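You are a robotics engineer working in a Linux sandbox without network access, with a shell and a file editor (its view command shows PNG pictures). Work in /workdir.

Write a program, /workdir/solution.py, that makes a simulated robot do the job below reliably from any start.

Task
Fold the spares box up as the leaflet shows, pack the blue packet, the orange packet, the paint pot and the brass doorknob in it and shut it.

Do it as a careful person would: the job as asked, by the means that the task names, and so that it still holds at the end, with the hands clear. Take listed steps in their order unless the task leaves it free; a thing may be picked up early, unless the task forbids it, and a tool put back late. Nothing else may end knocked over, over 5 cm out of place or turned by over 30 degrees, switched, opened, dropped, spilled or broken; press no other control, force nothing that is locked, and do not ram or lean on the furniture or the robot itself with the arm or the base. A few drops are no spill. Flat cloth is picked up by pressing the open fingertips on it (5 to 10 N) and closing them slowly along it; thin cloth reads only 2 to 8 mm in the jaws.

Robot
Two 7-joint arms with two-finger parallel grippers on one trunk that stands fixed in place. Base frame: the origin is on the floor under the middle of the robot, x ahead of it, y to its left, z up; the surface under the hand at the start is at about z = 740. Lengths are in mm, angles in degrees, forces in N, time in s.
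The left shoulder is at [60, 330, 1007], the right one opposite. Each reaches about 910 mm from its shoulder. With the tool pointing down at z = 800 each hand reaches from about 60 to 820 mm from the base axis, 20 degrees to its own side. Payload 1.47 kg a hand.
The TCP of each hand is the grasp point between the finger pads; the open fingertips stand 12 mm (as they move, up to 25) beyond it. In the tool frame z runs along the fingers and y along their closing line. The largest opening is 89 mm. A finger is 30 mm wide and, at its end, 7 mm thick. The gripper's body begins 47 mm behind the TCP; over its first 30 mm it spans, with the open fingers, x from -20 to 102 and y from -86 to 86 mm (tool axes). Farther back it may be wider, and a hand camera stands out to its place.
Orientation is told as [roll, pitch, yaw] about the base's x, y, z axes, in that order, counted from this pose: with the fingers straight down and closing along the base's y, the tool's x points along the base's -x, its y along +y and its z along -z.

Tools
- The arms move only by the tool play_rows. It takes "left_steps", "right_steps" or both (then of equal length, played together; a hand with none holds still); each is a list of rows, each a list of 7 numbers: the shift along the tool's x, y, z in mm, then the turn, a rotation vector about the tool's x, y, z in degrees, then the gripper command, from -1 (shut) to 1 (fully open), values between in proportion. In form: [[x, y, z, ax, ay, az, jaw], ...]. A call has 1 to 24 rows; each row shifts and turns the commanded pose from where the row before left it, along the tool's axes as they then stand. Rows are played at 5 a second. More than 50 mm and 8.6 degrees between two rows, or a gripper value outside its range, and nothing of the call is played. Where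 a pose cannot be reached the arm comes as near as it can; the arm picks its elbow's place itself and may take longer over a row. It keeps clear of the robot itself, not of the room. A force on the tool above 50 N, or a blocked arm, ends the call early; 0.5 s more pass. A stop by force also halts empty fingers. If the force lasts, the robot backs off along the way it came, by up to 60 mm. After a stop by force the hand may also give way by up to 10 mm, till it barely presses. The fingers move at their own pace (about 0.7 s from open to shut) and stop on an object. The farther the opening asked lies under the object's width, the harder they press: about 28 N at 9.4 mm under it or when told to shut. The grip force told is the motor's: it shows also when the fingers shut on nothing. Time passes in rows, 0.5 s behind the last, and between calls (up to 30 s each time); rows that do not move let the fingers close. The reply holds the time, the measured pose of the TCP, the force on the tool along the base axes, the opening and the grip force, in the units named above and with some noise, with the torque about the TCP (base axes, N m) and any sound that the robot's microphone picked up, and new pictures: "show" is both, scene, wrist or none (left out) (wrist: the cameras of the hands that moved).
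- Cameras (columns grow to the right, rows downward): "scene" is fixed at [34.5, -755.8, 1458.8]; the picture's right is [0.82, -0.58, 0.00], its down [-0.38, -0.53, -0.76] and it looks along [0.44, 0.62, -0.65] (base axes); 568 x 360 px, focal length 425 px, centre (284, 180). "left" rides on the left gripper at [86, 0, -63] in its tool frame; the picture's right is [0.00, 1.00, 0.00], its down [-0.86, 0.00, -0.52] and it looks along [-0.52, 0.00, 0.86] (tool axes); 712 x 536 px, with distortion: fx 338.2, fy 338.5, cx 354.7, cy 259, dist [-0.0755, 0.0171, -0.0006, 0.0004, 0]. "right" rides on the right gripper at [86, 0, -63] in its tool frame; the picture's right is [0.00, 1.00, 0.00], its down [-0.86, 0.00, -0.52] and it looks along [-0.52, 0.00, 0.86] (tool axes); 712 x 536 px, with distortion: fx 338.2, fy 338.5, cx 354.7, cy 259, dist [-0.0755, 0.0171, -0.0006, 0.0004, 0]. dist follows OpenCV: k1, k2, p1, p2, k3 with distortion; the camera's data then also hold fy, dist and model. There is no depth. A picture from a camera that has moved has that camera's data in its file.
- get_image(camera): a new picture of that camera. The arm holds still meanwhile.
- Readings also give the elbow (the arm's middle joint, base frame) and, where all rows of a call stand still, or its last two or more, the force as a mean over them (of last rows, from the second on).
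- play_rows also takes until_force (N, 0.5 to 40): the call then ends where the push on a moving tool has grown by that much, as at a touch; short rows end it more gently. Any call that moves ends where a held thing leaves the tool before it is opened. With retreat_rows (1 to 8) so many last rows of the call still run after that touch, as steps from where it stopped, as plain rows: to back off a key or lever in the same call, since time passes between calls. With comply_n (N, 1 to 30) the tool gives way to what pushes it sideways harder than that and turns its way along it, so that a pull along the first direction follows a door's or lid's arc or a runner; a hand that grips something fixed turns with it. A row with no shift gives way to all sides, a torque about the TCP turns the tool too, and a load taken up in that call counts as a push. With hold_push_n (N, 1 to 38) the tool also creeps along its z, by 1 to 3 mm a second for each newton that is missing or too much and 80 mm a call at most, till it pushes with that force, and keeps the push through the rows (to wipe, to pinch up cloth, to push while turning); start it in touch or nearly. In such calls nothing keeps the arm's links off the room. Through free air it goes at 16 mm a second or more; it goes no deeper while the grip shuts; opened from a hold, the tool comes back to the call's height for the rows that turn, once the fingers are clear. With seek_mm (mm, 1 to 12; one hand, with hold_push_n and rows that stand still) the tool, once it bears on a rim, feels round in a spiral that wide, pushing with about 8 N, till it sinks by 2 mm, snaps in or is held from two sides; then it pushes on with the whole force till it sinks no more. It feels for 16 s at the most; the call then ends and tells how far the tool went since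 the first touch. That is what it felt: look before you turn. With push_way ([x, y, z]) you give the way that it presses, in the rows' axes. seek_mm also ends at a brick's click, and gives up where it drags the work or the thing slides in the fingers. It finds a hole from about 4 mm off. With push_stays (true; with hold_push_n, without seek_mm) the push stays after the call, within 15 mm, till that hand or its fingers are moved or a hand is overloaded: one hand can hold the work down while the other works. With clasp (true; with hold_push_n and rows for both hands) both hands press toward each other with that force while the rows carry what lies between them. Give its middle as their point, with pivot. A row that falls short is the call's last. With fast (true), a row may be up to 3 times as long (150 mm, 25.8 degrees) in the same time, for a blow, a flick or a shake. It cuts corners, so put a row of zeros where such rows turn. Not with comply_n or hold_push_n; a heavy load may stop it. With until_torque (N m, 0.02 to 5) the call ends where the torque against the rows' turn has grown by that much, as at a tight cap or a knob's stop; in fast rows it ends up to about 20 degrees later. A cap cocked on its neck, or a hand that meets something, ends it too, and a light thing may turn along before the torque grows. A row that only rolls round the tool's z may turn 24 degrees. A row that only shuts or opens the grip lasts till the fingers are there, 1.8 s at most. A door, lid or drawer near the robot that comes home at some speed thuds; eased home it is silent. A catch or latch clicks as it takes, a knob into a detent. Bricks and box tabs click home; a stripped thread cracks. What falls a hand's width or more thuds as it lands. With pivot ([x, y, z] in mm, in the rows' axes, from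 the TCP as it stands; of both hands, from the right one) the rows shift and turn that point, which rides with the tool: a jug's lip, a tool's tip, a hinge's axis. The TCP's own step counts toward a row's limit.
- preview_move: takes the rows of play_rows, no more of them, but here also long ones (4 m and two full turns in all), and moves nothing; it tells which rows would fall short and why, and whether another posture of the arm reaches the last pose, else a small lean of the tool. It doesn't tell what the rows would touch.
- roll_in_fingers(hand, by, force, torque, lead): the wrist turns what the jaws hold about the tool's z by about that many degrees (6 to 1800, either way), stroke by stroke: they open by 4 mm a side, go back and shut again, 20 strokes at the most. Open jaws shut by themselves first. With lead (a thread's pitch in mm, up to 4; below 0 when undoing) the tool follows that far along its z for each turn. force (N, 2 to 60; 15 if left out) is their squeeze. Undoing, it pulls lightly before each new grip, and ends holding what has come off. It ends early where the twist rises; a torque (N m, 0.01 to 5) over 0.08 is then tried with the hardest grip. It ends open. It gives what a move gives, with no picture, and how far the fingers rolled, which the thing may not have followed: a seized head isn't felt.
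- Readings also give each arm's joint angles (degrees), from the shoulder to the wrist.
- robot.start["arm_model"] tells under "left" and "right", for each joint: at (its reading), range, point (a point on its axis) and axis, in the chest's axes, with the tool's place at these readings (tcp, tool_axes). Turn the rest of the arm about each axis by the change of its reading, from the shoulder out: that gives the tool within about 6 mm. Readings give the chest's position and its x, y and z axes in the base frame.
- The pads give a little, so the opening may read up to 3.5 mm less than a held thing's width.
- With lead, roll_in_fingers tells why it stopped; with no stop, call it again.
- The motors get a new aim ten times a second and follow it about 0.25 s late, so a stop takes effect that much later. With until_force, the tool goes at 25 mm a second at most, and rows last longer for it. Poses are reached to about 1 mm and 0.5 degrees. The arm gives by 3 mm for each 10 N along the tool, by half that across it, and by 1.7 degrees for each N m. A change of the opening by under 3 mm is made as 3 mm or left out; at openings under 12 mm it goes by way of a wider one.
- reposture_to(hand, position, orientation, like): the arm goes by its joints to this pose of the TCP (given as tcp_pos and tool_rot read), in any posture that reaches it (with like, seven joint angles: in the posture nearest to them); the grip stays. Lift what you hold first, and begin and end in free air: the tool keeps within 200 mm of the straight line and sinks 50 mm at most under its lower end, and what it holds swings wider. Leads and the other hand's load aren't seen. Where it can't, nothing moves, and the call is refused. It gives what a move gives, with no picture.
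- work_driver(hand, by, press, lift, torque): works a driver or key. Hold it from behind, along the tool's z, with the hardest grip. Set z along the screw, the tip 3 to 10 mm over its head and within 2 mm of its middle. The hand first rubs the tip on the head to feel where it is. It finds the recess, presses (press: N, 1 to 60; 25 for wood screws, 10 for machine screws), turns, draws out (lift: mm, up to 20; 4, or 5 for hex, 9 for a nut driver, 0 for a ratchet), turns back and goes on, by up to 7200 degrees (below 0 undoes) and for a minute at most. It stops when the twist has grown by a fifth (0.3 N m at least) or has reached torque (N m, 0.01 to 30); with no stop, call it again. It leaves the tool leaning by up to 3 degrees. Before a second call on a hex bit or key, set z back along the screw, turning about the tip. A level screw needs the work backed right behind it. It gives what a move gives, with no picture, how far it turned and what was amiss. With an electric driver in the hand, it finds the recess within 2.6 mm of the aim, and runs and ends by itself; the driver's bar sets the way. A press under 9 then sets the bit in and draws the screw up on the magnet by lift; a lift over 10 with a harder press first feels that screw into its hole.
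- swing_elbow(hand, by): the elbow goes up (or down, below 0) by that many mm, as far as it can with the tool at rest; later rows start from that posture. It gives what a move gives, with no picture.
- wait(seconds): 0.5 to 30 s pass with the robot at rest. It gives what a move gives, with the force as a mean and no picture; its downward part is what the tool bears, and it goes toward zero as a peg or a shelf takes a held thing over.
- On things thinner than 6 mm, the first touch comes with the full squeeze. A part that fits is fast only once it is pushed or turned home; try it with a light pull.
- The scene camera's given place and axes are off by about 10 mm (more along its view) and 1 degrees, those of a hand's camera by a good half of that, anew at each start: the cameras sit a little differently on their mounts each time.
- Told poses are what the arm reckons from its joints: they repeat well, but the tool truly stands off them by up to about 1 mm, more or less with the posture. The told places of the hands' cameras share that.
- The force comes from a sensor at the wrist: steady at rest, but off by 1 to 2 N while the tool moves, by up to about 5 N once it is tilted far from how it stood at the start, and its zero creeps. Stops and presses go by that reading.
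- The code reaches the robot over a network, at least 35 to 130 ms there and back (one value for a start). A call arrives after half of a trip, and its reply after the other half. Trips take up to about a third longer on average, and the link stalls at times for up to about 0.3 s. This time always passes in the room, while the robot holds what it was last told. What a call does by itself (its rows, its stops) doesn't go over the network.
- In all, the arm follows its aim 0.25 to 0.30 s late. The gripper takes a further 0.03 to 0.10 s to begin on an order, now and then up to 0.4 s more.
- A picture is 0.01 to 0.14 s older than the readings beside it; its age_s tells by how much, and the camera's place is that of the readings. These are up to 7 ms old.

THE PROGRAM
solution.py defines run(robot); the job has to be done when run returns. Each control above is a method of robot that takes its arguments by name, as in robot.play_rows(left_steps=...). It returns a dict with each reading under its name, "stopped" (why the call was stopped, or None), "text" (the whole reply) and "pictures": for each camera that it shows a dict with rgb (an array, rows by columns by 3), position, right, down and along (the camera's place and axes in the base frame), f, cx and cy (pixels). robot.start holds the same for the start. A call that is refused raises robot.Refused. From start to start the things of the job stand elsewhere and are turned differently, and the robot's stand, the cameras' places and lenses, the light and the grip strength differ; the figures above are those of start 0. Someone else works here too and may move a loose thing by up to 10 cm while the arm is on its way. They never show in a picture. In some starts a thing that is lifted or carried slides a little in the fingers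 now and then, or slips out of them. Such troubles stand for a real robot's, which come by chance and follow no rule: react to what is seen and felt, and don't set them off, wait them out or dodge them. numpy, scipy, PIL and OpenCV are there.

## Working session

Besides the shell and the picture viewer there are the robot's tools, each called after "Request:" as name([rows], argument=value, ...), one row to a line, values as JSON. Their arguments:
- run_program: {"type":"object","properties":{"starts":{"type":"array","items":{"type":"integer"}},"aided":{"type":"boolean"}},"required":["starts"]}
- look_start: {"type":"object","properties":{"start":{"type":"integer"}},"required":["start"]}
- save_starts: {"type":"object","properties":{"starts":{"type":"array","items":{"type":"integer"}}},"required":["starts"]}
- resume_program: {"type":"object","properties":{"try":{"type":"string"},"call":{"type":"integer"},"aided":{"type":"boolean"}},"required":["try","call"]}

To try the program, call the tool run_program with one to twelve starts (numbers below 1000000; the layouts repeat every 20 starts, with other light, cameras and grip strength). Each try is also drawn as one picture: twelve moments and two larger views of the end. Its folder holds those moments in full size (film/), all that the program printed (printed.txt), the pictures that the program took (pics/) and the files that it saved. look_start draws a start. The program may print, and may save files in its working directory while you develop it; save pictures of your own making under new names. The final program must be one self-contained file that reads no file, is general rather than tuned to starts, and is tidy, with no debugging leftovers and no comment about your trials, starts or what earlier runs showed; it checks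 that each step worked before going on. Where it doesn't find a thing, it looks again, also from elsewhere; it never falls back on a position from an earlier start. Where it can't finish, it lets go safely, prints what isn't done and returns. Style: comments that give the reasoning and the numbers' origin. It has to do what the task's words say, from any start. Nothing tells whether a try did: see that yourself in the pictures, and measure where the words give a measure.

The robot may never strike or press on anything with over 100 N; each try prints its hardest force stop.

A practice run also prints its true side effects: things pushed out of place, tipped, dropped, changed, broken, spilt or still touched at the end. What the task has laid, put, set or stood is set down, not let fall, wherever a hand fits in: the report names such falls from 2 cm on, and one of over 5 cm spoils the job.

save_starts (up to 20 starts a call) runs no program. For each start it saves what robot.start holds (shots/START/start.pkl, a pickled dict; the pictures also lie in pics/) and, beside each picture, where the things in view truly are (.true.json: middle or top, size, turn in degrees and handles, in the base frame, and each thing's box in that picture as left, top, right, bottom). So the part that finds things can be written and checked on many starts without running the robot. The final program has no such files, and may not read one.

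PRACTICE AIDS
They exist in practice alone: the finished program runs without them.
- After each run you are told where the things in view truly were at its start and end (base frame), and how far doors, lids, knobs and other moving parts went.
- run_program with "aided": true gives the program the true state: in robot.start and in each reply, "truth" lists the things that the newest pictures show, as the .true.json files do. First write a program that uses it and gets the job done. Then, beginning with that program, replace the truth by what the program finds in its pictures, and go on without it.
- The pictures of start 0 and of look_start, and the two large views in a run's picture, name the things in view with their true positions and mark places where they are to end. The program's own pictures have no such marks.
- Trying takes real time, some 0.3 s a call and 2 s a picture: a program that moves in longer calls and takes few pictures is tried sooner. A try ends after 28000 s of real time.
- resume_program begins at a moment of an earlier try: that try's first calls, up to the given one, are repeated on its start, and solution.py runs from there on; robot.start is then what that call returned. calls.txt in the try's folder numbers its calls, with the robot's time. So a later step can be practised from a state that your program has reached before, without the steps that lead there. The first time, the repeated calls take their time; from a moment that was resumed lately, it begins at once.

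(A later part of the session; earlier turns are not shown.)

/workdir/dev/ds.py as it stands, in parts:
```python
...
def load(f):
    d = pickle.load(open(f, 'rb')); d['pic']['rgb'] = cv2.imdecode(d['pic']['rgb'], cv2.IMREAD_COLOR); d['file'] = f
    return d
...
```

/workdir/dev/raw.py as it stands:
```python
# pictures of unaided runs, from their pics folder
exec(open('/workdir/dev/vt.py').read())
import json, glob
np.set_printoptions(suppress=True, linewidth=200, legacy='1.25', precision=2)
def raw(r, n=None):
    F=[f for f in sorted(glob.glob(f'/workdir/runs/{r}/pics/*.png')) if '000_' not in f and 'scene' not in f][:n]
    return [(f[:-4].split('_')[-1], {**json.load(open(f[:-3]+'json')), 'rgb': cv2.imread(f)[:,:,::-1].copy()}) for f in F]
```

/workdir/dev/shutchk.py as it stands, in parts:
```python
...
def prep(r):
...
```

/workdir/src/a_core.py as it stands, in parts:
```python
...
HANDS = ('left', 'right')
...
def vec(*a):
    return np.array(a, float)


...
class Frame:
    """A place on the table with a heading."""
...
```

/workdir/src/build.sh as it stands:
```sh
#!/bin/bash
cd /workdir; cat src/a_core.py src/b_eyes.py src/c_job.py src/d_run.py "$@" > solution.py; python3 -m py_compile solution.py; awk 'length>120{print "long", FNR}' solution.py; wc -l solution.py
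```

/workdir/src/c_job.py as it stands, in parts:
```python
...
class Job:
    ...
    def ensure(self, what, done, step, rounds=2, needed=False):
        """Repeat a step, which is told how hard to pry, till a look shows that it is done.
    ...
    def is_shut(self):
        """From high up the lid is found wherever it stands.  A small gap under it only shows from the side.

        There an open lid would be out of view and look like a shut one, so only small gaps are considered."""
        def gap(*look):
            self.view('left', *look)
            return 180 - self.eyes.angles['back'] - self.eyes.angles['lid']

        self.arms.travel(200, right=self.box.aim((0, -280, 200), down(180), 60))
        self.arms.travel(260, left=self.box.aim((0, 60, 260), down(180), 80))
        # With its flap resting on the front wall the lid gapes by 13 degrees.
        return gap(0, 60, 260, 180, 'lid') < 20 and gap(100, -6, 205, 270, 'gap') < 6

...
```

```bash
cd /workdir; python3 - <<'EOF'
import glob,pickle,collections
C=collections.defaultdict(list)
for f in sorted(glob.glob('/workdir/runs/0[3-6]*/v*.pkl')):
    d=pickle.load(open(f,'rb'))
    T=d.get('now') or d.get('truth') or {}
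    if isinstance(T,dict) and d.get('hand')=='left':
        l=T.get('lid',{}).get('now',0)
        if 10<l<91.5: C[f.split('/')[3]].append((f[-7:-4],l,T.get('back wall',{}).get('now'),round(d['pic']['position'][2])))
for k,v in C.items(): print(k,v)
EOF
cat /tmp/inject.py 2>/dev/null | head -50; tail -12 runs/076_start10629/calls.txt | head -3; grep -n get_image runs/076_start10629/calls.txt | sed -n 66,74p
```

```text
068_start16 [('v87', 39.2, 47.6, 1078)]
068_start18 [('v87', 36.7, 46.7, 1078)]
def body(job):
    hold0, roll0, raise0 = job.hold, job.roll_front, job.raise_lid; n = dict(h=0, r=0, s=0)
    def hold(*a, **k):
        n['h'] += 1
        if n['h'] == 1:
            box = job.box; x, y, _ = box.origin
            job.shove([Frame(*q) for q in np.linspace((x, y, 0), (x - 12, y + 85, 6), 7)], 80, 2, left=((0, FLAP_Y + FLAP), 90, 270), right=((0, -195.5), 270, 270))
            job.eyes.box = box; job.arms.travel(left=box.aim((100, 60, 140), down(0), 80)); print('MOVED', end='; ')
        hold0(*a, **k)
    def roll():
        n['r'] += 1
        if n['r'] > 1: return roll0()
        m0, c = job.arms.move, [0]
        def mv(*a, **k):
            r = m0(*a, **k)
            if k.get('rows') == 2 and isinstance(k.get('right'), list): job.arms.move = m0; job.arms.pause('right', 3); raise Trouble('INJECT roll')
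            return r
        job.arms.move = mv; roll0()
    def raise_lid(push):
        n['s'] += 1; lever = raise0(push)
        if n['s'] == 1: job.arms.pause('left', 4); raise Trouble('INJECT shut')
        return lever
    job.hold, job.roll_front, job.raise_lid = hold, roll, raise_lid
    job.work()
598 1161.6 s play_rows
599 1166.2 s play_rows
600 1167.8 s play_rows
354:354 655.9 s get_image
358:358 663.2 s get_image
360:360 667.0 s get_image
367:367 678.7 s get_image
375:375 691.9 s get_image
396:396 735.2 s get_image
410:410 767.5 s get_image
412:412 772.2 s get_image
435:435 820.0 s get_image
```

```bash
cd /workdir; python3 - > /tmp/st.py <<'EOF'
import sys; sys.argv=['x']; __name__='x'
exec(open('/workdir/dev/shutchk.py').read())
e,R,mk=prep('076_start10629')
print('MOUNTS =',{h:m.round(3).tolist() for h,m in e.mounts.items()}); print('GAINS =',{h:g.round(3).tolist() for h,g in e.gains.items()})
print('ANG =',e.angles)
EOF
cat > /tmp/gap.py <<'EOF'
def run(robot):
    job = Job(robot); e = job.eyes; e.angles = dict(ANG); e.box = job.goal = Frame(398, -60, 0)
    for h in HANDS: e.mounts[h][:] = MOUNTS[h]; e.gains[h] = vec(*GAINS[h])
    w0 = e.watch
    def watch(p, panel=None):
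        ok = w0(p, panel); t = {x['name']: x.get('now') for x in robot.get_image(camera='left').get('truth', [])}
        print(panel, ok, round(180 - e.angles['back'] - e.angles['lid'], 1), 'true', t.get('spares box back wall'), t.get('spares box lid')); return ok
    e.watch = watch
    m0, short = job.arms.move, [SHORT]
    def mv(*a, **k):
        if k.get('until_force') == 12 and short[0]:
            p, ax, w = k['right']; k['right'] = p + short[0] * Z, ax, w; short[0] = 0
        return m0(*a, **k)
    job.arms.move = mv
    job.ensure('shutting the lid', job.is_shut, job.shut_lid, 1); print('ok')
EOF
echo 'SHORT = 24' >> /tmp/st.py; src/build.sh /tmp/st.py /tmp/gap.py
```

```text
long 1365
long 1367
long 1375
1383 solution.py
```

Request:
resume_program(try="076_start10629", call=375, aided=true)

```text
start 10629: the program ran to its end; ended at 852 s after 86 calls; force stops 0; side effects: none; picture: runs/077_start10629/film.png
truly, at the start (base frame, mm): spares box middle [382.0, 43.0, 741.0], turned 16.0 degrees; blue packet middle [366.0, -435.0, 751.0], turned 6.0 degrees; spares box inside top [382.0, 45.0, 743.0], turned 16.0 degrees; orange packet middle [473.0, -287.0, 752.0], turned -32.0 degrees; paint pot middle [401.0, -204.0, 758.0], turned -29.0 degrees; brass doorknob middle [350.0, -277.0, 755.0], turned -111.0 degrees; spares box right side middle [489.0, 74.0, 741.0], turned to 0.0 degrees (shut 90.0, open 0.0); spares box right front ear middle [521.0, -39.0, 741.0], turned to -0.0 degrees (shut 90.0, open 0.0); spares box front wall middle [414.0, -68.0, 741.0], turned to -0.0 degrees (shut 90.0, open 0.0); spares box wall top middle [422.0, -94.0, 741.0], turned to -0.0 degrees (shut 90.0, open 0.0); spares box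 inner wall middle [429.0, -120.0, 741.0], turned to 0.0 degrees (shut 90.0, open 0.0); spares box right back ear middle [456.0, 185.0, 741.0], turned to 0.0 degrees (shut 90.0, open 0.0); spares box back wall middle [350.0, 155.0, 741.0], turned to -0.0 degrees (shut 90.0, open 0.0); spares box left side middle [276.0, 13.0, 741.0], turned to 0.0 degrees (shut 90.0, open 0.0); spares box left front ear middle [309.0, -100.0, 741.0], turned to -0.0 degrees (shut 90.0, open 0.0); spares box leaflet middle [698.0, 191.0, 873.0], turned -92.0 degrees
truly, at the end (base frame, mm): spares box middle [395.0, -69.0, 741.0], turned -2.0 degrees; spares box inside top [395.0, -68.0, 743.0], turned -2.0 degrees; spares box right lid wing middle [475.0, -68.0, 771.0], turned to 97.3 degrees (shut 90.0, open 0.0); spares box right side middle [481.0, -72.0, 766.0], turned to 90.3 degrees (shut 90.0, open 0.0); spares box lid middle [395.0, -62.0, 789.0], turned to 92.7 degrees (shut 90.0, open 0.0); spares box wall top middle [392.0, -158.0, 790.0], turned to 90.6 degrees (shut 90.0, open 0.0); spares box right front ear middle [449.0, -160.0, 765.0], turned to 89.6 degrees (shut 90.0, open 0.0); spares box right back ear middle [457.0, 17.0, 765.0], turned to 89.4 degrees (shut 90.0, open 0.0); spares box lid flap middle [392.0, -150.0, 770.0], turned to 87.0 degrees (shut 90.0, open 0.0); spares box inner wall middle [392.0, -154.0, 766.0], turned to 88.6 degrees (shut 90.0, open 0.0); spares box front wall middle [392.0, -161.0, 766.0], turned to 89.4 degrees (shut 90.0, open 0.0); spares box back wall middle [398.0, 23.0, 766.0], turned to 87.4 degrees (shut 90.0, open 0.0); spares box left lid wing middle [315.0, -63.0, 771.0], turned to 95.9 degrees (shut 90.0, open 0.0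); spares box left side middle [309.0, -67.0, 766.0], turned to 91.1 degrees (shut 90.0, open 0.0); spares box leaflet middle [698.0, 191.0, 873.0], turned -92.0 degrees
truly, parts that move: spares box right side turns from 90 (shut) to 0 (open) degrees: 0 at the start, 0 to 158.2 on the way, 90.3 at the end; spares box right front ear turns from 90 (shut) to 0 (open) degrees: -0 at the start, -69.8 to 156.2 on the way, 89.6 at the end; spares box front wall turns from 90 (shut) to 0 (open) degrees: -0 at the start, -0 to 90.6 on the way, 89.4 at the end; spares box wall top turns from 90 (shut) to 0 (open) degrees: -0 at the start, -0 to 98.6 on the way, 90.6 at the end; spares box inner wall turns from 90 (shut) to 0 (open) degrees: 0 at the start, 0 to 109.3 on the way, 88.6 at the end; spares box right back ear turns from 90 (shut) to 0 (open) degrees: 0 at the start, -69.8 to 158.6 on the way, 89.4 at the end; spares box back wall turns from 90 (shut) to 0 (open) degrees: -0 at the start, -0.1 to 90.5 on the way, 87.4 at the end; spares box left side turns from 90 (shut) to 0 (open) degrees: 0 at the start, 0 to 159.6 on the way, 91.1 at the end
lid True 180.6 true 0.0 None
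lid True 6.3 true 86.6 83.9
gap True 9.4 true 86.6 83.9
lid True 1.5 true 87.4 92.7
gap True 1.3 true 87.4 92.7
ok
```

```bash
cd /workdir; python3 - <<'EOF'
def sub(f,a,b):
    s=open(f).read(); assert s.count(a)==1,(f,a,s.count(a)); open(f,'w').write(s.replace(a,b))
sub('src/c_job.py',"""        # With its flap resting on the front wall the lid gapes by 13 degrees.
""","""        # With its flap resting on the front wall the lid gapes by 13 degrees.  The side look is good to about 2.
""")
sub('src/c_job.py',"'gap') < 6","'gap') < 4.5")
EOF
src/build.sh; cp solution.py dev/solution_v4.py; diff dev/solution_v3.py solution.py
```

```text
1364 solution.py
639a640,641
>         if panel == 'gap':
>             return [dict(lid=b) for b in (92, 85, 78, 71)]
1314,1316c1316,1320
<         """From high up the lid is found wherever it stands.  A small gap under it only shows from the side."""
<         def gap(*place):
<             self.view('left', *place, 'lid')
---
>         """From high up the lid is found wherever it stands.  A small gap under it only shows from the side.
> 
>         There an open lid would be out of view and look like a shut one, so only small gaps are considered."""
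>         def gap(*look):
>             self.view('left', *look)
1321,1322c1325,1326
<         # With its flap resting on the front wall the lid gapes by 13 degrees.
<         return gap(0, 60, 260, 180) < 20 and gap(100, -6, 205, 270) < 6
---
>         # With its flap resting on the front wall the lid gapes by 13 degrees.  The side look is good to about 2.
>         return gap(0, 60, 260, 180, 'lid') < 20 and gap(100, -6, 205, 270, 'gap') < 4.5
```

Request:
run_program(starts=[20009,20124,20245,20366,20488,20510,20631,20753,20875,20999])

```text
start 20009: the program ran to its end; ended at 766 s after 407 calls; force stops 0; side effects: none; picture: runs/078_start20009/film.png
truly, at the start (base frame, mm): spares box middle [382.0, 44.0, 741.0], turned 16.0 degrees; blue packet middle [366.0, -435.0, 751.0], turned 6.0 degrees; spares box inside top [382.0, 45.0, 743.0], turned 16.0 degrees; orange packet middle [473.0, -287.0, 752.0], turned -32.0 degrees; paint pot middle [401.0, -204.0, 758.0], turned -29.0 degrees; brass doorknob middle [350.0, -277.0, 755.0], turned -111.0 degrees; spares box right front ear middle [521.0, -39.0, 741.0], turned to -0.0 degrees (shut 90.0, open 0.0); spares box right side middle [489.0, 74.0, 741.0], turned to 0.0 degrees (shut 90.0, open 0.0); spares box front wall middle [414.0, -68.0, 741.0], turned to -0.0 degrees (shut 90.0, open 0.0); spares box wall top middle [422.0, -94.0, 741.0], turned to -0.0 degrees (shut 90.0, open 0.0); spares box inner wall middle [429.0, -120.0, 741.0], turned to 0.0 degrees (shut 90.0, open 0.0); spares box left front ear middle [309.0, -100.0, 741.0], turned to -0.0 degrees (shut 90.0, open 0.0); spares box right back ear middle [456.0, 185.0, 741.0], turned to 0.0 degrees (shut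 90.0, open 0.0); spares box left side middle [276.0, 13.0, 741.0], turned to 0.0 degrees (shut 90.0, open 0.0); spares box back wall middle [350.0, 155.0, 741.0], turned to -0.0 degrees (shut 90.0, open 0.0); spares box leaflet middle [698.0, 191.0, 873.0], turned -92.0 degrees
truly, at the end (base frame, mm): spares box middle [396.0, -60.0, 741.0], turned 0.0 degrees; spares box inside top [397.0, -59.0, 743.0], turned 0.0 degrees; spares box right lid wing middle [476.0, -57.0, 770.0], turned to 97.0 degrees (shut 90.0, open 0.0); spares box right side middle [483.0, -61.0, 766.0], turned to 90.0 degrees (shut 90.0, open 0.0); spares box lid middle [397.0, -53.0, 788.0], turned to 93.3 degrees (shut 90.0, open 0.0); spares box wall top middle [396.0, -149.0, 789.0], turned to 93.8 degrees (shut 90.0, open 0.0); spares box right front ear middle [453.0, -149.0, 766.0], turned to 89.6 degrees (shut 90.0, open 0.0); spares box right back ear middle [457.0, 28.0, 765.0], turned to 89.4 degrees (shut 90.0, open 0.0); spares box lid flap middle [396.0, -141.0, 768.0], turned to 86.3 degrees (shut 90.0, open 0.0); spares box inner wall middle [396.0, -145.0, 765.0], turned to 85.3 degrees (shut 90.0, open 0.0); spares box front wall middle [396.0, -152.0, 766.0], turned to 89.4 degrees (shut 90.0, open 0.0); spares box back wall middle [397.0, 32.0, 766.0], turned to 87.4 degrees (shut 90.0, open 0.0); spares box left lid wing middle [316.0, -56.0, 770.0], turned to 95.6 degrees (shut 90.0, open 0.0); spares box left side middle [310.0, -60.0, 766.0], turned to 90.4 degrees (shut 90.0, open 0.0); spares box leaflet middle [698.0, 191.0, 873.0], turned -92.0 degrees
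truly, parts that move: spares box right front ear turns from 90 (shut) to 0 (open) degrees: -0 at the start, -69.8 to 157.4 on the way, 89.6 at the end; spares box right side turns from 90 (shut) to 0 (open) degrees: 0 at the start, 0 to 158.2 on the way, 90 at the end; spares box front wall turns from 90 (shut) to 0 (open) degrees: -0 at the start, -0 to 90.6 on the way, 89.4 at the end; spares box wall top turns from 90 (shut) to 0 (open) degrees: -0 at the start, -0 to 98.6 on the way, 93.8 at the end; spares box inner wall turns from 90 (shut) to 0 (open) degrees: 0 at the start, 0 to 108.9 on the way, 85.3 at the end; spares box left front ear turns from 90 (shut) to 0 (open) degrees: -0 at the start, -70.9 to 160.6 on the way, 89.6 at the end; spares box right back ear turns from 90 (shut) to 0 (open) degrees: 0 at the start, -69.7 to 158.7 on the way, 89.4 at the end; spares box left side turns from 90 (shut) to 0 (open) degrees: 0 at the start, 0 to 158.5 on the way, 90.4 at the end
packing: the grip is empty
The box is folded, packed and shut.

start 20124: the program ran to its end; ended at 785 s after 407 calls; force stops 1, the hardest at 50 N; side effects: none; picture: runs/078_start20124/film.png
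truly, at the start (base frame, mm): spares box middle [361.0, 74.0, 741.0], turned 3.0 degrees; blue packet middle [402.0, -390.0, 751.0], turned 38.0 degrees; spares box inside top [361.0, 76.0, 743.0], turned 3.0 degrees; orange packet middle [581.0, -309.0, 752.0], turned 142.0 degrees; paint pot middle [476.0, -292.0, 758.0], turned -107.0 degrees; brass doorknob middle [450.0, -218.0, 755.0], turned 112.0 degrees; spares box right side middle [472.0, 79.0, 741.0], turned to 0.0 degrees (shut 90.0, open 0.0); spares box right front ear middle [477.0, -38.0, 741.0], turned to -0.0 degrees (shut 90.0, open 0.0); spares box front wall middle [366.0, -42.0, 741.0], turned to -0.0 degrees (shut 90.0, open 0.0); spares box right back ear middle [466.0, 194.0, 741.0], turned to 0.0 degrees (shut 90.0, open 0.0); spares box wall top middle [368.0, -69.0, 741.0], turned to -0.0 degrees (shut 90.0, open 0.0); spares box back wall middle [356.0, 190.0, 741.0], turned to -0.0 degrees (shut 90.0, open 0.0); spares box inner wall middle [369.0, -96.0, 741.0], turned to 0.0 degrees (shut 90.0, open 0.0); spares box left side middle [251.0, 69.0, 741.0], turned to 0.0 degrees (shut 90.0, open 0.0); spares box left front ear middle [256.0, -48.0, 741.0], turned to -0.0 degrees (shut 90.0, open 0.0); spares box left back ear middle [246.0, 184.0, 741.0], turned to 0.0 degrees (shut 90.0, open 0.0)
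truly, at the end (base frame, mm): spares box middle [391.0, -71.0, 741.0], turned -1.0 degrees; spares box inside top [391.0, -69.0, 743.0], turned -1.0 degrees; spares box right lid wing middle [471.0, -69.0, 771.0], turned to 97.4 degrees (shut 90.0, open 0.0); spares box right side middle [478.0, -73.0, 766.0], turned to 90.2 degrees (shut 90.0, open 0.0); spares box lid middle [392.0, -64.0, 789.0], turned to 92.7 degrees (shut 90.0, open 0.0); spares box wall top middle [390.0, -159.0, 790.0], turned to 89.6 degrees (shut 90.0, open 0.0); spares box right front ear middle [447.0, -160.0, 765.0], turned to 89.6 degrees (shut 90.0, open 0.0); spares box right back ear middle [453.0, 16.0, 765.0], turned to 89.4 degrees (shut 90.0, open 0.0); spares box lid flap middle [390.0, -151.0, 770.0], turned to 86.9 degrees (shut 90.0, open 0.0); spares box inner wall middle [390.0, -156.0, 766.0], turned to 89.5 degrees (shut 90.0, open 0.0); spares box front wall middle [389.0, -163.0, 766.0], turned to 89.4 degrees (shut 90.0, open 0.0); spares box back wall middle [393.0, 22.0, 766.0], turned to 87.4 degrees (shut 90.0, open 0.0); spares box left lid wing middle [311.0, -65.0, 771.0], turned to 95.8 degrees (shut 90.0, open 0.0); spares box left side middle [306.0, -69.0, 766.0], turned to 91.5 degrees (shut 90.0, open 0.0)
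truly, parts that move: spares box right side turns from 90 (shut) to 0 (open) degrees: 0 at the start, 0 to 158.5 on the way, 90.2 at the end; spares box right front ear turns from 90 (shut) to 0 (open) degrees: -0 at the start, -70.9 to 157 on the way, 89.6 at the end; spares box front wall turns from 90 (shut) to 0 (open) degrees: -0 at the start, -0 to 90.6 on the way, 89.4 at the end; spares box right back ear turns from 90 (shut) to 0 (open) degrees: 0 at the start, -70.8 to 158.6 on the way, 89.4 at the end; spares box wall top turns from 90 (shut) to 0 (open) degrees: -0 at the start, -0 to 98.7 on the way, 89.6 at the end; spares box back wall turns from 90 (shut) to 0 (open) degrees: -0 at the start, -0.1 to 90.5 on the way, 87.4 at the end; spares box inner wall turns from 90 (shut) to 0 (open) degrees: 0 at the start, 0 to 106.4 on the way, 89.5 at the end; spares box left side turns from 90 (shut) to 0 (open) degrees: 0 at the start, 0 to 159.2 on the way, 91.5 at the end
sliding the blank into place: stopped in row 8 (right hand): the force on the tool passed its limit at 50 N (the readings are from after the stop); th
The box is folded, packed and shut.

start 20245: the program ran to its end; ended at 782 s after 408 calls; force stops 0; side effects: none; picture: runs/078_start20245/film.png
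truly, at the start (base frame, mm): spares box middle [340.0, 207.0, 741.0], turned -1.0 degrees; blue packet middle [424.0, -98.0, 751.0], turned -25.0 degrees; spares box inside top [340.0, 209.0, 743.0], turned -1.0 degrees; orange packet middle [509.0, -213.0, 752.0], turned 174.0 degrees; paint pot middle [317.0, -47.0, 758.0], turned 171.0 degrees; brass doorknob middle [257.0, -86.0, 755.0], turned 62.0 degrees; spares box right side middle [451.0, 205.0, 741.0], turned to 0.0 degrees (shut 90.0, open 0.0); spares box right front ear middle [449.0, 88.0, 741.0], turned to -0.0 degrees (shut 90.0, open 0.0); spares box right back ear middle [452.0, 321.0, 741.0], turned to 0.0 degrees (shut 90.0, open 0.0); spares box front wall middle [338.0, 91.0, 741.0], turned to -0.0 degrees (shut 90.0, open 0.0); spares box back wall middle [341.0, 323.0, 741.0], turned to -0.0 degrees (shut 90.0, open 0.0); spares box wall top middle [338.0, 64.0, 741.0], turned to -0.0 degrees (shut 90.0, open 0.0); spares box inner wall middle [338.0, 37.0, 741.0], turned to 0.0 degrees (shut 90.0, open 0.0); spares box left side middle [229.0, 208.0, 741.0], turned to 0.0 degrees (shut 90.0, open 0.0); spares box leaflet middle [632.0, 421.0, 873.0], turned -80.0 degrees; spares box left front ear middle [228.0, 91.0, 741.0], turned to -0.0 degrees (shut 90.0, open 0.0)
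truly, at the end (base frame, mm): spares box middle [376.0, -73.0, 741.0], turned -1.0 degrees; spares box inside top [376.0, -72.0, 743.0], turned -1.0 degrees; spares box right lid wing middle [456.0, -71.0, 771.0], turned to 97.1 degrees (shut 90.0, open 0.0); spares box right side middle [462.0, -75.0, 766.0], turned to 89.9 degrees (shut 90.0, open 0.0); spares box lid middle [376.0, -66.0, 789.0], turned to 92.7 degrees (shut 90.0, open 0.0); spares box wall top middle [374.0, -162.0, 790.0], turned to 90.4 degrees (shut 90.0, open 0.0); spares box right front ear middle [431.0, -163.0, 766.0], turned to 89.6 degrees (shut 90.0, open 0.0); spares box right back ear middle [438.0, 14.0, 766.0], turned to 89.4 degrees (shut 90.0, open 0.0); spares box lid flap middle [374.0, -153.0, 770.0], turned to 86.9 degrees (shut 90.0, open 0.0); spares box inner wall middle [374.0, -158.0, 766.0], turned to 88.8 degrees (shut 90.0, open 0.0); spares box front wall middle [373.0, -165.0, 766.0], turned to 89.4 degrees (shut 90.0, open 0.0); spares box back wall middle [378.0, 19.0, 766.0], turned to 87.4 degrees (shut 90.0, open 0.0); spares box left lid wing middle [296.0, -67.0, 771.0], turned to 94.8 degrees (shut 90.0, open 0.0); spares box left side middle [289.0, -71.0, 766.0], turned to 90.1 degrees (shut 90.0, open 0.0); blue work shorts middle [862.0, -150.0, 743.0], its own corners (two of the hem, then the upper outer ends) [[1100.0, -467.0, 747.0], [1100.0, 167.0, 747.0], [620.0, 48.0, 747.0], [621.0, -345.0, 751.0]], the middle of its top edge [620.0, -150.0, 742.0], 100% lying open
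truly, parts that move: spares box right side turns from 90 (shut) to 0 (open) degrees: 0 at the start, 0 to 157.8 on the way, 89.9 at the end; spares box right front ear turns from 90 (shut) to 0 (open) degrees: -0 at the start, -68.5 to 156.5 on the way, 89.6 at the end; spares box right back ear turns from 90 (shut) to 0 (open) degrees: 0 at the start, -68.5 to 159.1 on the way, 89.4 at the end; spares box front wall turns from 90 (shut) to 0 (open) degrees: -0 at the start, -0 to 90.6 on the way, 89.4 at the end; spares box back wall turns from 90 (shut) to 0 (open) degrees: -0 at the start, -0.1 to 90.5 on the way, 87.4 at the end; spares box wall top turns from 90 (shut) to 0 (open) degrees: -0 at the start, -0 to 98.4 on the way, 90.4 at the end; spares box inner wall turns from 90 (shut) to 0 (open) degrees: 0 at the start, 0 to 109.2 on the way, 88.8 at the end; spares box left side turns from 90 (shut) to 0 (open) degrees: 0 at the start, 0 to 158.9 on the way, 90.1 at the end
The box is folded, packed and shut.

start 20366: the program ran to its end; ended at 805 s after 410 calls; force stops 0; side effects: none; picture: runs/078_start20366/film.png
truly, at the start (base frame, mm): spares box middle [412.0, 110.0, 741.0], turned 4.0 degrees; blue packet middle [434.0, -324.0, 751.0], turned 18.0 degrees; spares box inside top [412.0, 112.0, 743.0], turned 4.0 degrees; orange packet middle [430.0, -229.0, 752.0], turned -52.0 degrees; paint pot middle [245.0, -61.0, 758.0], turned 38.0 degrees; brass doorknob middle [261.0, -203.0, 755.0], turned -50.0 degrees; spares box front wall middle [419.0, -5.0, 741.0], turned to -0.0 degrees (shut 90.0, open 0.0); spares box right side middle [523.0, 117.0, 741.0], turned to 0.0 degrees (shut 90.0, open 0.0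); spares box right front ear middle [530.0, 0.0, 741.0], turned to -0.0 degrees (shut 90.0, open 0.0); spares box wall top middle [421.0, -33.0, 741.0], turned to -0.0 degrees (shut 90.0, open 0.0); spares box inner wall middle [423.0, -60.0, 741.0], turned to 0.0 degrees (shut 90.0, open 0.0); spares box left side middle [302.0, 103.0, 741.0], turned to 0.0 degrees (shut 90.0, open 0.0); spares box left front ear middle [309.0, -14.0, 741.0], turned to -0.0 degrees (shut 90.0, open 0.0); spares box back wall middle [405.0, 226.0, 741.0], turned to -0.0 degrees (shut 90.0, open 0.0); spares box right back ear middle [515.0, 232.0, 741.0], turned to 0.0 degrees (shut 90.0, open 0.0); spares box left back ear middle [295.0, 218.0, 741.0], turned to 0.0 degrees (shut 90.0, open 0.0)
truly, at the end (base frame, mm): spares box middle [379.0, -73.0, 741.0], turned -1.0 degrees; spares box inside top [379.0, -71.0, 743.0], turned -1.0 degrees; spares box right lid wing middle [459.0, -70.0, 771.0], turned to 97.5 degrees (shut 90.0, open 0.0); spares box right side middle [466.0, -74.0, 766.0], turned to 89.9 degrees (shut 90.0, open 0.0); spares box lid middle [379.0, -66.0, 789.0], turned to 92.8 degrees (shut 90.0, open 0.0); spares box wall top middle [378.0, -161.0, 790.0], turned to 90.4 degrees (shut 90.0, open 0.0); spares box right front ear middle [435.0, -162.0, 766.0], turned to 89.6 degrees (shut 90.0, open 0.0); spares box right back ear middle [440.0, 15.0, 765.0], turned to 89.4 degrees (shut 90.0, open 0.0); spares box lid flap middle [378.0, -153.0, 769.0], turned to 86.8 degrees (shut 90.0, open 0.0); spares box inner wall middle [378.0, -157.0, 766.0], turned to 88.8 degrees (shut 90.0, open 0.0); spares box front wall middle [378.0, -165.0, 766.0], turned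 to 89.4 degrees (shut 90.0, open 0.0); spares box back wall middle [380.0, 20.0, 766.0], turned to 87.4 degrees (shut 90.0, open 0.0); spares box left lid wing middle [299.0, -68.0, 770.0], turned to 96.1 degrees (shut 90.0, open 0.0); spares box left side middle [293.0, -72.0, 766.0], turned to 90.0 degrees (shut 90.0, open 0.0)
truly, parts that move: spares box front wall turns from 90 (shut) to 0 (open) degrees: -0 at the start, -0 to 90.6 on the way, 89.4 at the end; spares box right side turns from 90 (shut) to 0 (open) degrees: 0 at the start, 0 to 157.7 on the way, 89.9 at the end; spares box right front ear turns from 90 (shut) to 0 (open) degrees: -0 at the start, -68.3 to 157 on the way, 89.6 at the end; spares box wall top turns from 90 (shut) to 0 (open) degrees: -0 at the start, -0 to 98.2 on the way, 90.4 at the end; spares box inner wall turns from 90 (shut) to 0 (open) degrees: 0 at the start, 0 to 109.1 on the way, 88.8 at the end; spares box left side turns from 90 (shut) to 0 (open) degrees: 0 at the start, 0 to 158.9 on the way, 90 at the end; spares box left front ear turns from 90 (shut) to 0 (open) degrees: -0 at the start, -72.2 to 156.5 on the way, 89.6 at the end; spares box back wall turns from 90 (shut) to 0 (open) degrees: -0 at the start, -0.1 to 90.5 on the way, 87.4 at the end
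The box is folded, packed and shut.

start 20488: the program ran to its end; ended at 786 s after 409 calls; force stops 0; side effects: none; picture: runs/078_start20488/film.png
truly, at the start (base frame, mm): spares box middle [374.0, 136.0, 741.0], turned 8.0 degrees; blue packet middle [351.0, -160.0, 751.0], turned -74.0 degrees; spares box inside top [374.0, 137.0, 743.0], turned 8.0 degrees; orange packet middle [310.0, -248.0, 752.0], turned 153.0 degrees; paint pot middle [246.0, -54.0, 758.0], turned -19.0 degrees; brass doorknob middle [338.0, -87.0, 755.0], turned 57.0 degrees; spares box front wall middle [391.0, 21.0, 741.0], turned to -0.0 degrees (shut 90.0, open 0.0); spares box wall top middle [395.0, -6.0, 741.0], turned to -0.0 degrees (shut 90.0, open 0.0); spares box right side middle [484.0, 152.0, 741.0], turned to 0.0 degrees (shut 90.0, open 0.0); spares box left side middle [265.0, 120.0, 741.0], turned to 0.0 degrees (shut 90.0, open 0.0); spares box inner wall middle [399.0, -33.0, 741.0], turned to 0.0 degrees (shut 90.0, open 0.0); spares box right front ear middle [500.0, 35.0, 741.0], turned to -0.0 degrees (shut 90.0, open 0.0); spares box left front ear middle [282.0, 4.0, 741.0], turned to -0.0 degrees (shut 90.0, open 0.0); spares box back wall middle [358.0, 250.0, 741.0], turned to -0.0 degrees (shut 90.0, open 0.0); spares box right back ear middle [467.0, 266.0, 741.0], turned to 0.0 degrees (shut 90.0, open 0.0); spares box left back ear middle [248.0, 234.0, 741.0], turned to 0.0 degrees (shut 90.0, open 0.0)
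truly, at the end (base frame, mm): spares box middle [375.0, -67.0, 741.0], turned 1.0 degrees; spares box inside top [375.0, -66.0, 743.0], turned 1.0 degrees; spares box right lid wing middle [455.0, -63.0, 771.0], turned to 98.1 degrees (shut 90.0, open 0.0); spares box right side middle [462.0, -67.0, 766.0], turned to 90.3 degrees (shut 90.0, open 0.0); spares box lid middle [375.0, -60.0, 789.0], turned to 92.6 degrees (shut 90.0, open 0.0); spares box wall top middle [376.0, -156.0, 789.0], turned to 91.5 degrees (shut 90.0, open 0.0); spares box right front ear middle [433.0, -155.0, 765.0], turned to 89.6 degrees (shut 90.0, open 0.0); spares box right back ear middle [434.0, 22.0, 765.0], turned to 89.4 degrees (shut 90.0, open 0.0); spares box lid flap middle [376.0, -148.0, 770.0], turned to 87.0 degrees (shut 90.0, open 0.0); spares box inner wall middle [376.0, -152.0, 766.0], turned to 87.7 degrees (shut 90.0, open 0.0); spares box front wall middle [376.0, -159.0, 766.0], turned to 89.4 degrees (shut 90.0, open 0.0); spares box back wall middle [375.0, 25.0, 766.0], turned to 87.4 degrees (shut 90.0, open 0.0); spares box left lid wing middle [295.0, -64.0, 771.0], turned to 96.1 degrees (shut 90.0, open 0.0); spares box left side middle [289.0, -68.0, 766.0], turned to 91.3 degrees (shut 90.0, open 0.0)
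truly, parts that move: spares box front wall turns from 90 (shut) to 0 (open) degrees: -0 at the start, -0 to 90.6 on the way, 89.4 at the end; spares box wall top turns from 90 (shut) to 0 (open) degrees: -0 at the start, -0 to 98.7 on the way, 91.5 at the end; spares box right side turns from 90 (shut) to 0 (open) degrees: 0 at the start, 0 to 157.9 on the way, 90.3 at the end; spares box left side turns from 90 (shut) to 0 (open) degrees: 0 at the start, 0 to 158.5 on the way, 91.3 at the end; spares box inner wall turns from 90 (shut) to 0 (open) degrees: 0 at the start, 0 to 109.4 on the way, 87.7 at the end; spares box right front ear turns from 90 (shut) to 0 (open) degrees: -0 at the start, -69 to 158.3 on the way, 89.6 at the end; spares box left front ear turns from 90 (shut) to 0 (open) degrees: -0 at the start, -71 to 156.7 on the way, 89.6 at the end; spares box back wall turns from 90 (shut) to 0 (open) degrees: -0 at the start, -0.1 to 90.5 on the way, 87.4 at the end
The box is folded, packed and shut.

start 20510: the program ran to its end; ended at 787 s after 419 calls; force stops 0; side effects: none; picture: runs/078_start20510/film.png
truly, at the start (base frame, mm): spares box middle [329.0, 220.0, 741.0], turned 2.0 degrees; blue packet middle [401.0, -95.0, 751.0], turned 9.0 degrees; spares box inside top [328.0, 222.0, 743.0], turned 2.0 degrees; orange packet middle [458.0, -276.0, 752.0], turned 106.0 degrees; paint pot middle [296.0, -163.0, 758.0], turned -15.0 degrees; brass doorknob middle [275.0, -232.0, 755.0], turned 76.0 degrees; spares box right front ear middle [442.0, 106.0, 741.0], turned to -0.0 degrees (shut 90.0, open 0.0); spares box right side middle [439.0, 223.0, 741.0], turned to 0.0 degrees (shut 90.0, open 0.0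); spares box front wall middle [332.0, 104.0, 741.0], turned to -0.0 degrees (shut 90.0, open 0.0); spares box wall top middle [332.0, 77.0, 741.0], turned to -0.0 degrees (shut 90.0, open 0.0); spares box inner wall middle [333.0, 50.0, 741.0], turned to 0.0 degrees (shut 90.0, open 0.0); spares box right back ear middle [436.0, 338.0, 741.0], turned to 0.0 degrees (shut 90.0, open 0.0); spares box back wall middle [325.0, 336.0, 741.0], turned to -0.0 degrees (shut 90.0, open 0.0); spares box left front ear middle [221.0, 100.0, 741.0], turned to -0.0 degrees (shut 90.0, open 0.0); spares box left side middle [218.0, 217.0, 741.0], turned to 0.0 degrees (shut 90.0, open 0.0); spares box left back ear middle [215.0, 332.0, 741.0], turned to 0.0 degrees (shut 90.0, open 0.0)
truly, at the end (base frame, mm): spares box middle [378.0, -77.0, 741.0], turned -1.0 degrees; spares box inside top [378.0, -76.0, 743.0], turned -1.0 degrees; spares box right lid wing middle [457.0, -74.0, 771.0], turned to 96.9 degrees (shut 90.0, open 0.0); spares box right side middle [464.0, -78.0, 766.0], turned to 90.0 degrees (shut 90.0, open 0.0); spares box lid middle [378.0, -70.0, 789.0], turned to 92.6 degrees (shut 90.0, open 0.0); spares box wall top middle [377.0, -166.0, 789.0], turned to 91.0 degrees (shut 90.0, open 0.0); spares box right front ear middle [434.0, -166.0, 766.0], turned to 89.6 degrees (shut 90.0, open 0.0); spares box right back ear middle [438.0, 11.0, 765.0], turned to 89.4 degrees (shut 90.0, open 0.0); spares box lid flap middle [377.0, -158.0, 770.0], turned to 87.0 degrees (shut 90.0, open 0.0); spares box inner wall middle [377.0, -162.0, 766.0], turned to 88.2 degrees (shut 90.0, open 0.0); spares box front wall middle [377.0, -169.0, 766.0], turned to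 89.4 degrees (shut 90.0, open 0.0); spares box back wall middle [378.0, 15.0, 766.0], turned to 87.4 degrees (shut 90.0, open 0.0); spares box left lid wing middle [298.0, -73.0, 771.0], turned to 97.4 degrees (shut 90.0, open 0.0); spares box left side middle [291.0, -76.0, 766.0], turned to 90.2 degrees (shut 90.0, open 0.0); blue work shorts middle [862.0, -150.0, 743.0], its own corners (two of the hem, then the upper outer ends) [[1100.0, -467.0, 747.0], [1100.0, 167.0, 747.0], [620.0, 48.0, 747.0], [621.0, -345.0, 751.0]], the middle of its top edge [620.0, -150.0, 742.0], 100% lying open
truly, parts that move: spares box right front ear turns from 90 (shut) to 0 (open) degrees: -0 at the start, -70.5 to 156.4 on the way, 89.6 at the end; spares box right side turns from 90 (shut) to 0 (open) degrees: 0 at the start, 0 to 158.4 on the way, 90 at the end; spares box front wall turns from 90 (shut) to 0 (open) degrees: -0 at the start, -0 to 90.6 on the way, 89.4 at the end; spares box wall top turns from 90 (shut) to 0 (open) degrees: -0 at the start, -0 to 98.5 on the way, 91 at the end; spares box inner wall turns from 90 (shut) to 0 (open) degrees: 0 at the start, 0 to 109.3 on the way, 88.2 at the end; spares box right back ear turns from 90 (shut) to 0 (open) degrees: 0 at the start, -70.5 to 158.6 on the way, 89.4 at the end; spares box back wall turns from 90 (shut) to 0 (open) degrees: -0 at the start, -0.1 to 90.5 on the way, 87.4 at the end; spares box left front ear turns from 90 (shut) to 0 (open) degrees: -0 at the start, -73 to 157.9 on the way, 89.6 at the end
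sliding the blank into place: right hand out of reach, approached as far as the arm can: row 2 (row 2: the arm would meet the robot's body; short by 3
The box is folded, packed and shut.

start 20631: the program ran to its end; ended at 776 s after 396 calls; force stops 0; side effects: none; picture: runs/078_start20631/film.png
truly, at the start (base frame, mm): spares box middle [411.0, 55.0, 741.0], turned 19.0 degrees; blue packet middle [486.0, -296.0, 751.0], turned 27.0 degrees; spares box inside top [411.0, 56.0, 743.0], turned 19.0 degrees; orange packet middle [467.0, -187.0, 752.0], turned -34.0 degrees; paint pot middle [432.0, -425.0, 758.0], turned 154.0 degrees; brass doorknob middle [285.0, -185.0, 755.0], turned 65.0 degrees; spares box front wall middle [449.0, -55.0, 741.0], turned to -0.0 degrees (shut 90.0, open 0.0); spares box wall top middle [458.0, -80.0, 741.0], turned to -0.0 degrees (shut 90.0, open 0.0); spares box inner wall middle [467.0, -106.0, 741.0], turned to 0.0 degrees (shut 90.0, open 0.0); spares box right front ear middle [554.0, -20.0, 741.0], turned to -0.0 degrees (shut 90.0, open 0.0); spares box right side middle [516.0, 91.0, 741.0], turned to 0.0 degrees (shut 90.0, open 0.0); spares box left front ear middle [345.0, -92.0, 741.0], turned to -0.0 degrees (shut 90.0, open 0.0); spares box left side middle [307.0, 19.0, 741.0], turned to 0.0 degrees (shut 90.0, open 0.0); spares box back wall middle [373.0, 164.0, 741.0], turned to -0.0 degrees (shut 90.0, open 0.0); spares box right back ear middle [478.0, 200.0, 741.0], turned to 0.0 degrees (shut 90.0, open 0.0); spares box left back ear middle [269.0, 128.0, 741.0], turned to 0.0 degrees (shut 90.0, open 0.0)
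truly, at the end (base frame, mm): spares box middle [394.0, -65.0, 741.0], turned 0.0 degrees; spares box inside top [394.0, -64.0, 743.0], turned 0.0 degrees; spares box right lid wing middle [473.0, -62.0, 770.0], turned to 98.5 degrees (shut 90.0, open 0.0); spares box right side middle [480.0, -66.0, 766.0], turned to 90.1 degrees (shut 90.0, open 0.0); spares box lid middle [394.0, -58.0, 789.0], turned to 92.9 degrees (shut 90.0, open 0.0); spares box wall top middle [393.0, -154.0, 789.0], turned to 91.8 degrees (shut 90.0, open 0.0); spares box right front ear middle [450.0, -154.0, 765.0], turned to 89.6 degrees (shut 90.0, open 0.0); spares box right back ear middle [454.0, 23.0, 765.0], turned to 89.4 degrees (shut 90.0, open 0.0); spares box lid flap middle [393.0, -146.0, 769.0], turned to 86.7 degrees (shut 90.0, open 0.0); spares box inner wall middle [393.0, -150.0, 766.0], turned to 87.4 degrees (shut 90.0, open 0.0); spares box front wall middle [393.0, -157.0, 766.0], turned to 89.4 degrees (shut 90.0, open 0.0); spares box back wall middle [394.0, 27.0, 766.0], turned to 87.4 degrees (shut 90.0, open 0.0); spares box left lid wing middle [314.0, -61.0, 770.0], turned to 95.8 degrees (shut 90.0, open 0.0); spares box left side middle [307.0, -65.0, 766.0], turned to 90.4 degrees (shut 90.0, open 0.0); spares box leaflet middle [726.0, 286.0, 873.0], turned -96.0 degrees
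truly, parts that move: spares box front wall turns from 90 (shut) to 0 (open) degrees: -0 at the start, -0 to 90.6 on the way, 89.4 at the end; spares box wall top turns from 90 (shut) to 0 (open) degrees: -0 at the start, -0 to 98.7 on the way, 91.8 at the end; spares box inner wall turns from 90 (shut) to 0 (open) degrees: 0 at the start, 0 to 109.6 on the way, 87.4 at the end; spares box right front ear turns from 90 (shut) to 0 (open) degrees: -0 at the start, -71 to 157 on the way, 89.6 at the end; spares box right side turns from 90 (shut) to 0 (open) degrees: 0 at the start, 0 to 158.6 on the way, 90.1 at the end; spares box left front ear turns from 90 (shut) to 0 (open) degrees: -0 at the start, -70.5 to 158.5 on the way, 89.6 at the end; spares box left side turns from 90 (shut) to 0 (open) degrees: 0 at the start, 0 to 158.4 on the way, 90.4 at the end; spares box back wall turns from 90 (shut) to 0 (open) degrees: -0 at the start, -0.1 to 90.5 on the way, 87.4 at the end
The box is folded, packed and shut.

start 20753: the program ran to its end; ended at 746 s after 400 calls; force stops 0; side effects: none; picture: runs/078_start20753/film.png
truly, at the start (base frame, mm): spares box middle [386.0, 21.0, 741.0], turned -28.0 degrees; blue packet middle [297.0, -275.0, 751.0], turned -37.0 degrees; spares box inside top [387.0, 22.0, 743.0], turned -28.0 degrees; orange packet middle [396.0, -316.0, 752.0], turned -40.0 degrees; paint pot middle [446.0, -419.0, 758.0], turned 16.0 degrees; brass doorknob middle [564.0, -181.0, 755.0], turned 78.0 degrees; spares box right side middle [483.0, -32.0, 741.0], turned to 0.0 degrees (shut 90.0, open 0.0); spares box right back ear middle [538.0, 70.0, 741.0], turned to 0.0 degrees (shut 90.0, open 0.0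); spares box back wall middle [441.0, 123.0, 741.0], turned to -0.0 degrees (shut 90.0, open 0.0); spares box right front ear middle [428.0, -135.0, 741.0], turned to -0.0 degrees (shut 90.0, open 0.0); spares box front wall middle [331.0, -81.0, 741.0], turned to -0.0 degrees (shut 90.0, open 0.0); spares box left side middle [289.0, 73.0, 741.0], turned to 0.0 degrees (shut 90.0, open 0.0); spares box left back ear middle [343.0, 175.0, 741.0], turned to 0.0 degrees (shut 90.0, open 0.0); spares box right lid wing middle [583.0, 175.0, 741.0], turned to 0.0 degrees (shut 90.0, open 0.0); spares box lid middle [493.0, 220.0, 741.0], turned to 0.0 degrees (shut 90.0, open 0.0); spares box wall top middle [318.0, -105.0, 741.0], turned to -0.0 degrees (shut 90.0, open 0.0)
truly, at the end (base frame, mm): spares box middle [392.0, -62.0, 741.0], turned -1.0 degrees; spares box inside top [392.0, -60.0, 743.0], turned -1.0 degrees; spares box right lid wing middle [471.0, -59.0, 771.0], turned to 97.4 degrees (shut 90.0, open 0.0); spares box right side middle [478.0, -63.0, 766.0], turned to 89.7 degrees (shut 90.0, open 0.0); spares box lid middle [392.0, -55.0, 789.0], turned to 92.8 degrees (shut 90.0, open 0.0); spares box wall top middle [390.0, -150.0, 789.0], turned to 93.3 degrees (shut 90.0, open 0.0); spares box right front ear middle [448.0, -151.0, 766.0], turned to 89.6 degrees (shut 90.0, open 0.0); spares box right back ear middle [453.0, 26.0, 766.0], turned to 89.4 degrees (shut 90.0, open 0.0); spares box lid flap middle [390.0, -142.0, 769.0], turned to 86.8 degrees (shut 90.0, open 0.0); spares box inner wall middle [390.0, -147.0, 765.0], turned to 85.9 degrees (shut 90.0, open 0.0); spares box front wall middle [390.0, -154.0, 766.0], turned to 89.4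 degrees (shut 90.0, open 0.0); spares box back wall middle [393.0, 31.0, 766.0], turned to 87.4 degrees (shut 90.0, open 0.0); spares box left lid wing middle [311.0, -57.0, 770.0], turned to 94.9 degrees (shut 90.0, open 0.0); spares box left side middle [306.0, -60.0, 766.0], turned to 91.5 degrees (shut 90.0, open 0.0); spares box leaflet middle [719.0, 283.0, 873.0], turned -83.0 degrees
truly, parts that move: spares box right side turns from 90 (shut) to 0 (open) degrees: 0 at the start, 0 to 157.8 on the way, 89.7 at the end; spares box right back ear turns from 90 (shut) to 0 (open) degrees: 0 at the start, -68.3 to 156.5 on the way, 89.4 at the end; spares box back wall turns from 90 (shut) to 0 (open) degrees: -0 at the start, -0.1 to 90.5 on the way, 87.4 at the end; spares box right front ear turns from 90 (shut) to 0 (open) degrees: -0 at the start, -68.4 to 157.4 on the way, 89.6 at the end; spares box front wall turns from 90 (shut) to 0 (open) degrees: -0 at the start, -0 to 90.6 on the way, 89.4 at the end; spares box left side turns from 90 (shut) to 0 (open) degrees: 0 at the start, 0 to 159.2 on the way, 91.5 at the end; spares box left back ear turns from 90 (shut) to 0 (open) degrees: 0 at the start, -73.3 to 154.5 on the way, 89.5 at the end; spares box right lid wing turns from 90 (shut) to 0 (open) degrees: 0 at the start, 0 to 168.8 on the way, 97.4 at the end
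The box is folded, packed and shut.

start 20875: the program ran to its end; ended at 814 s after 420 calls; force stops 0; side effects: none; picture: runs/078_start20875/film.png
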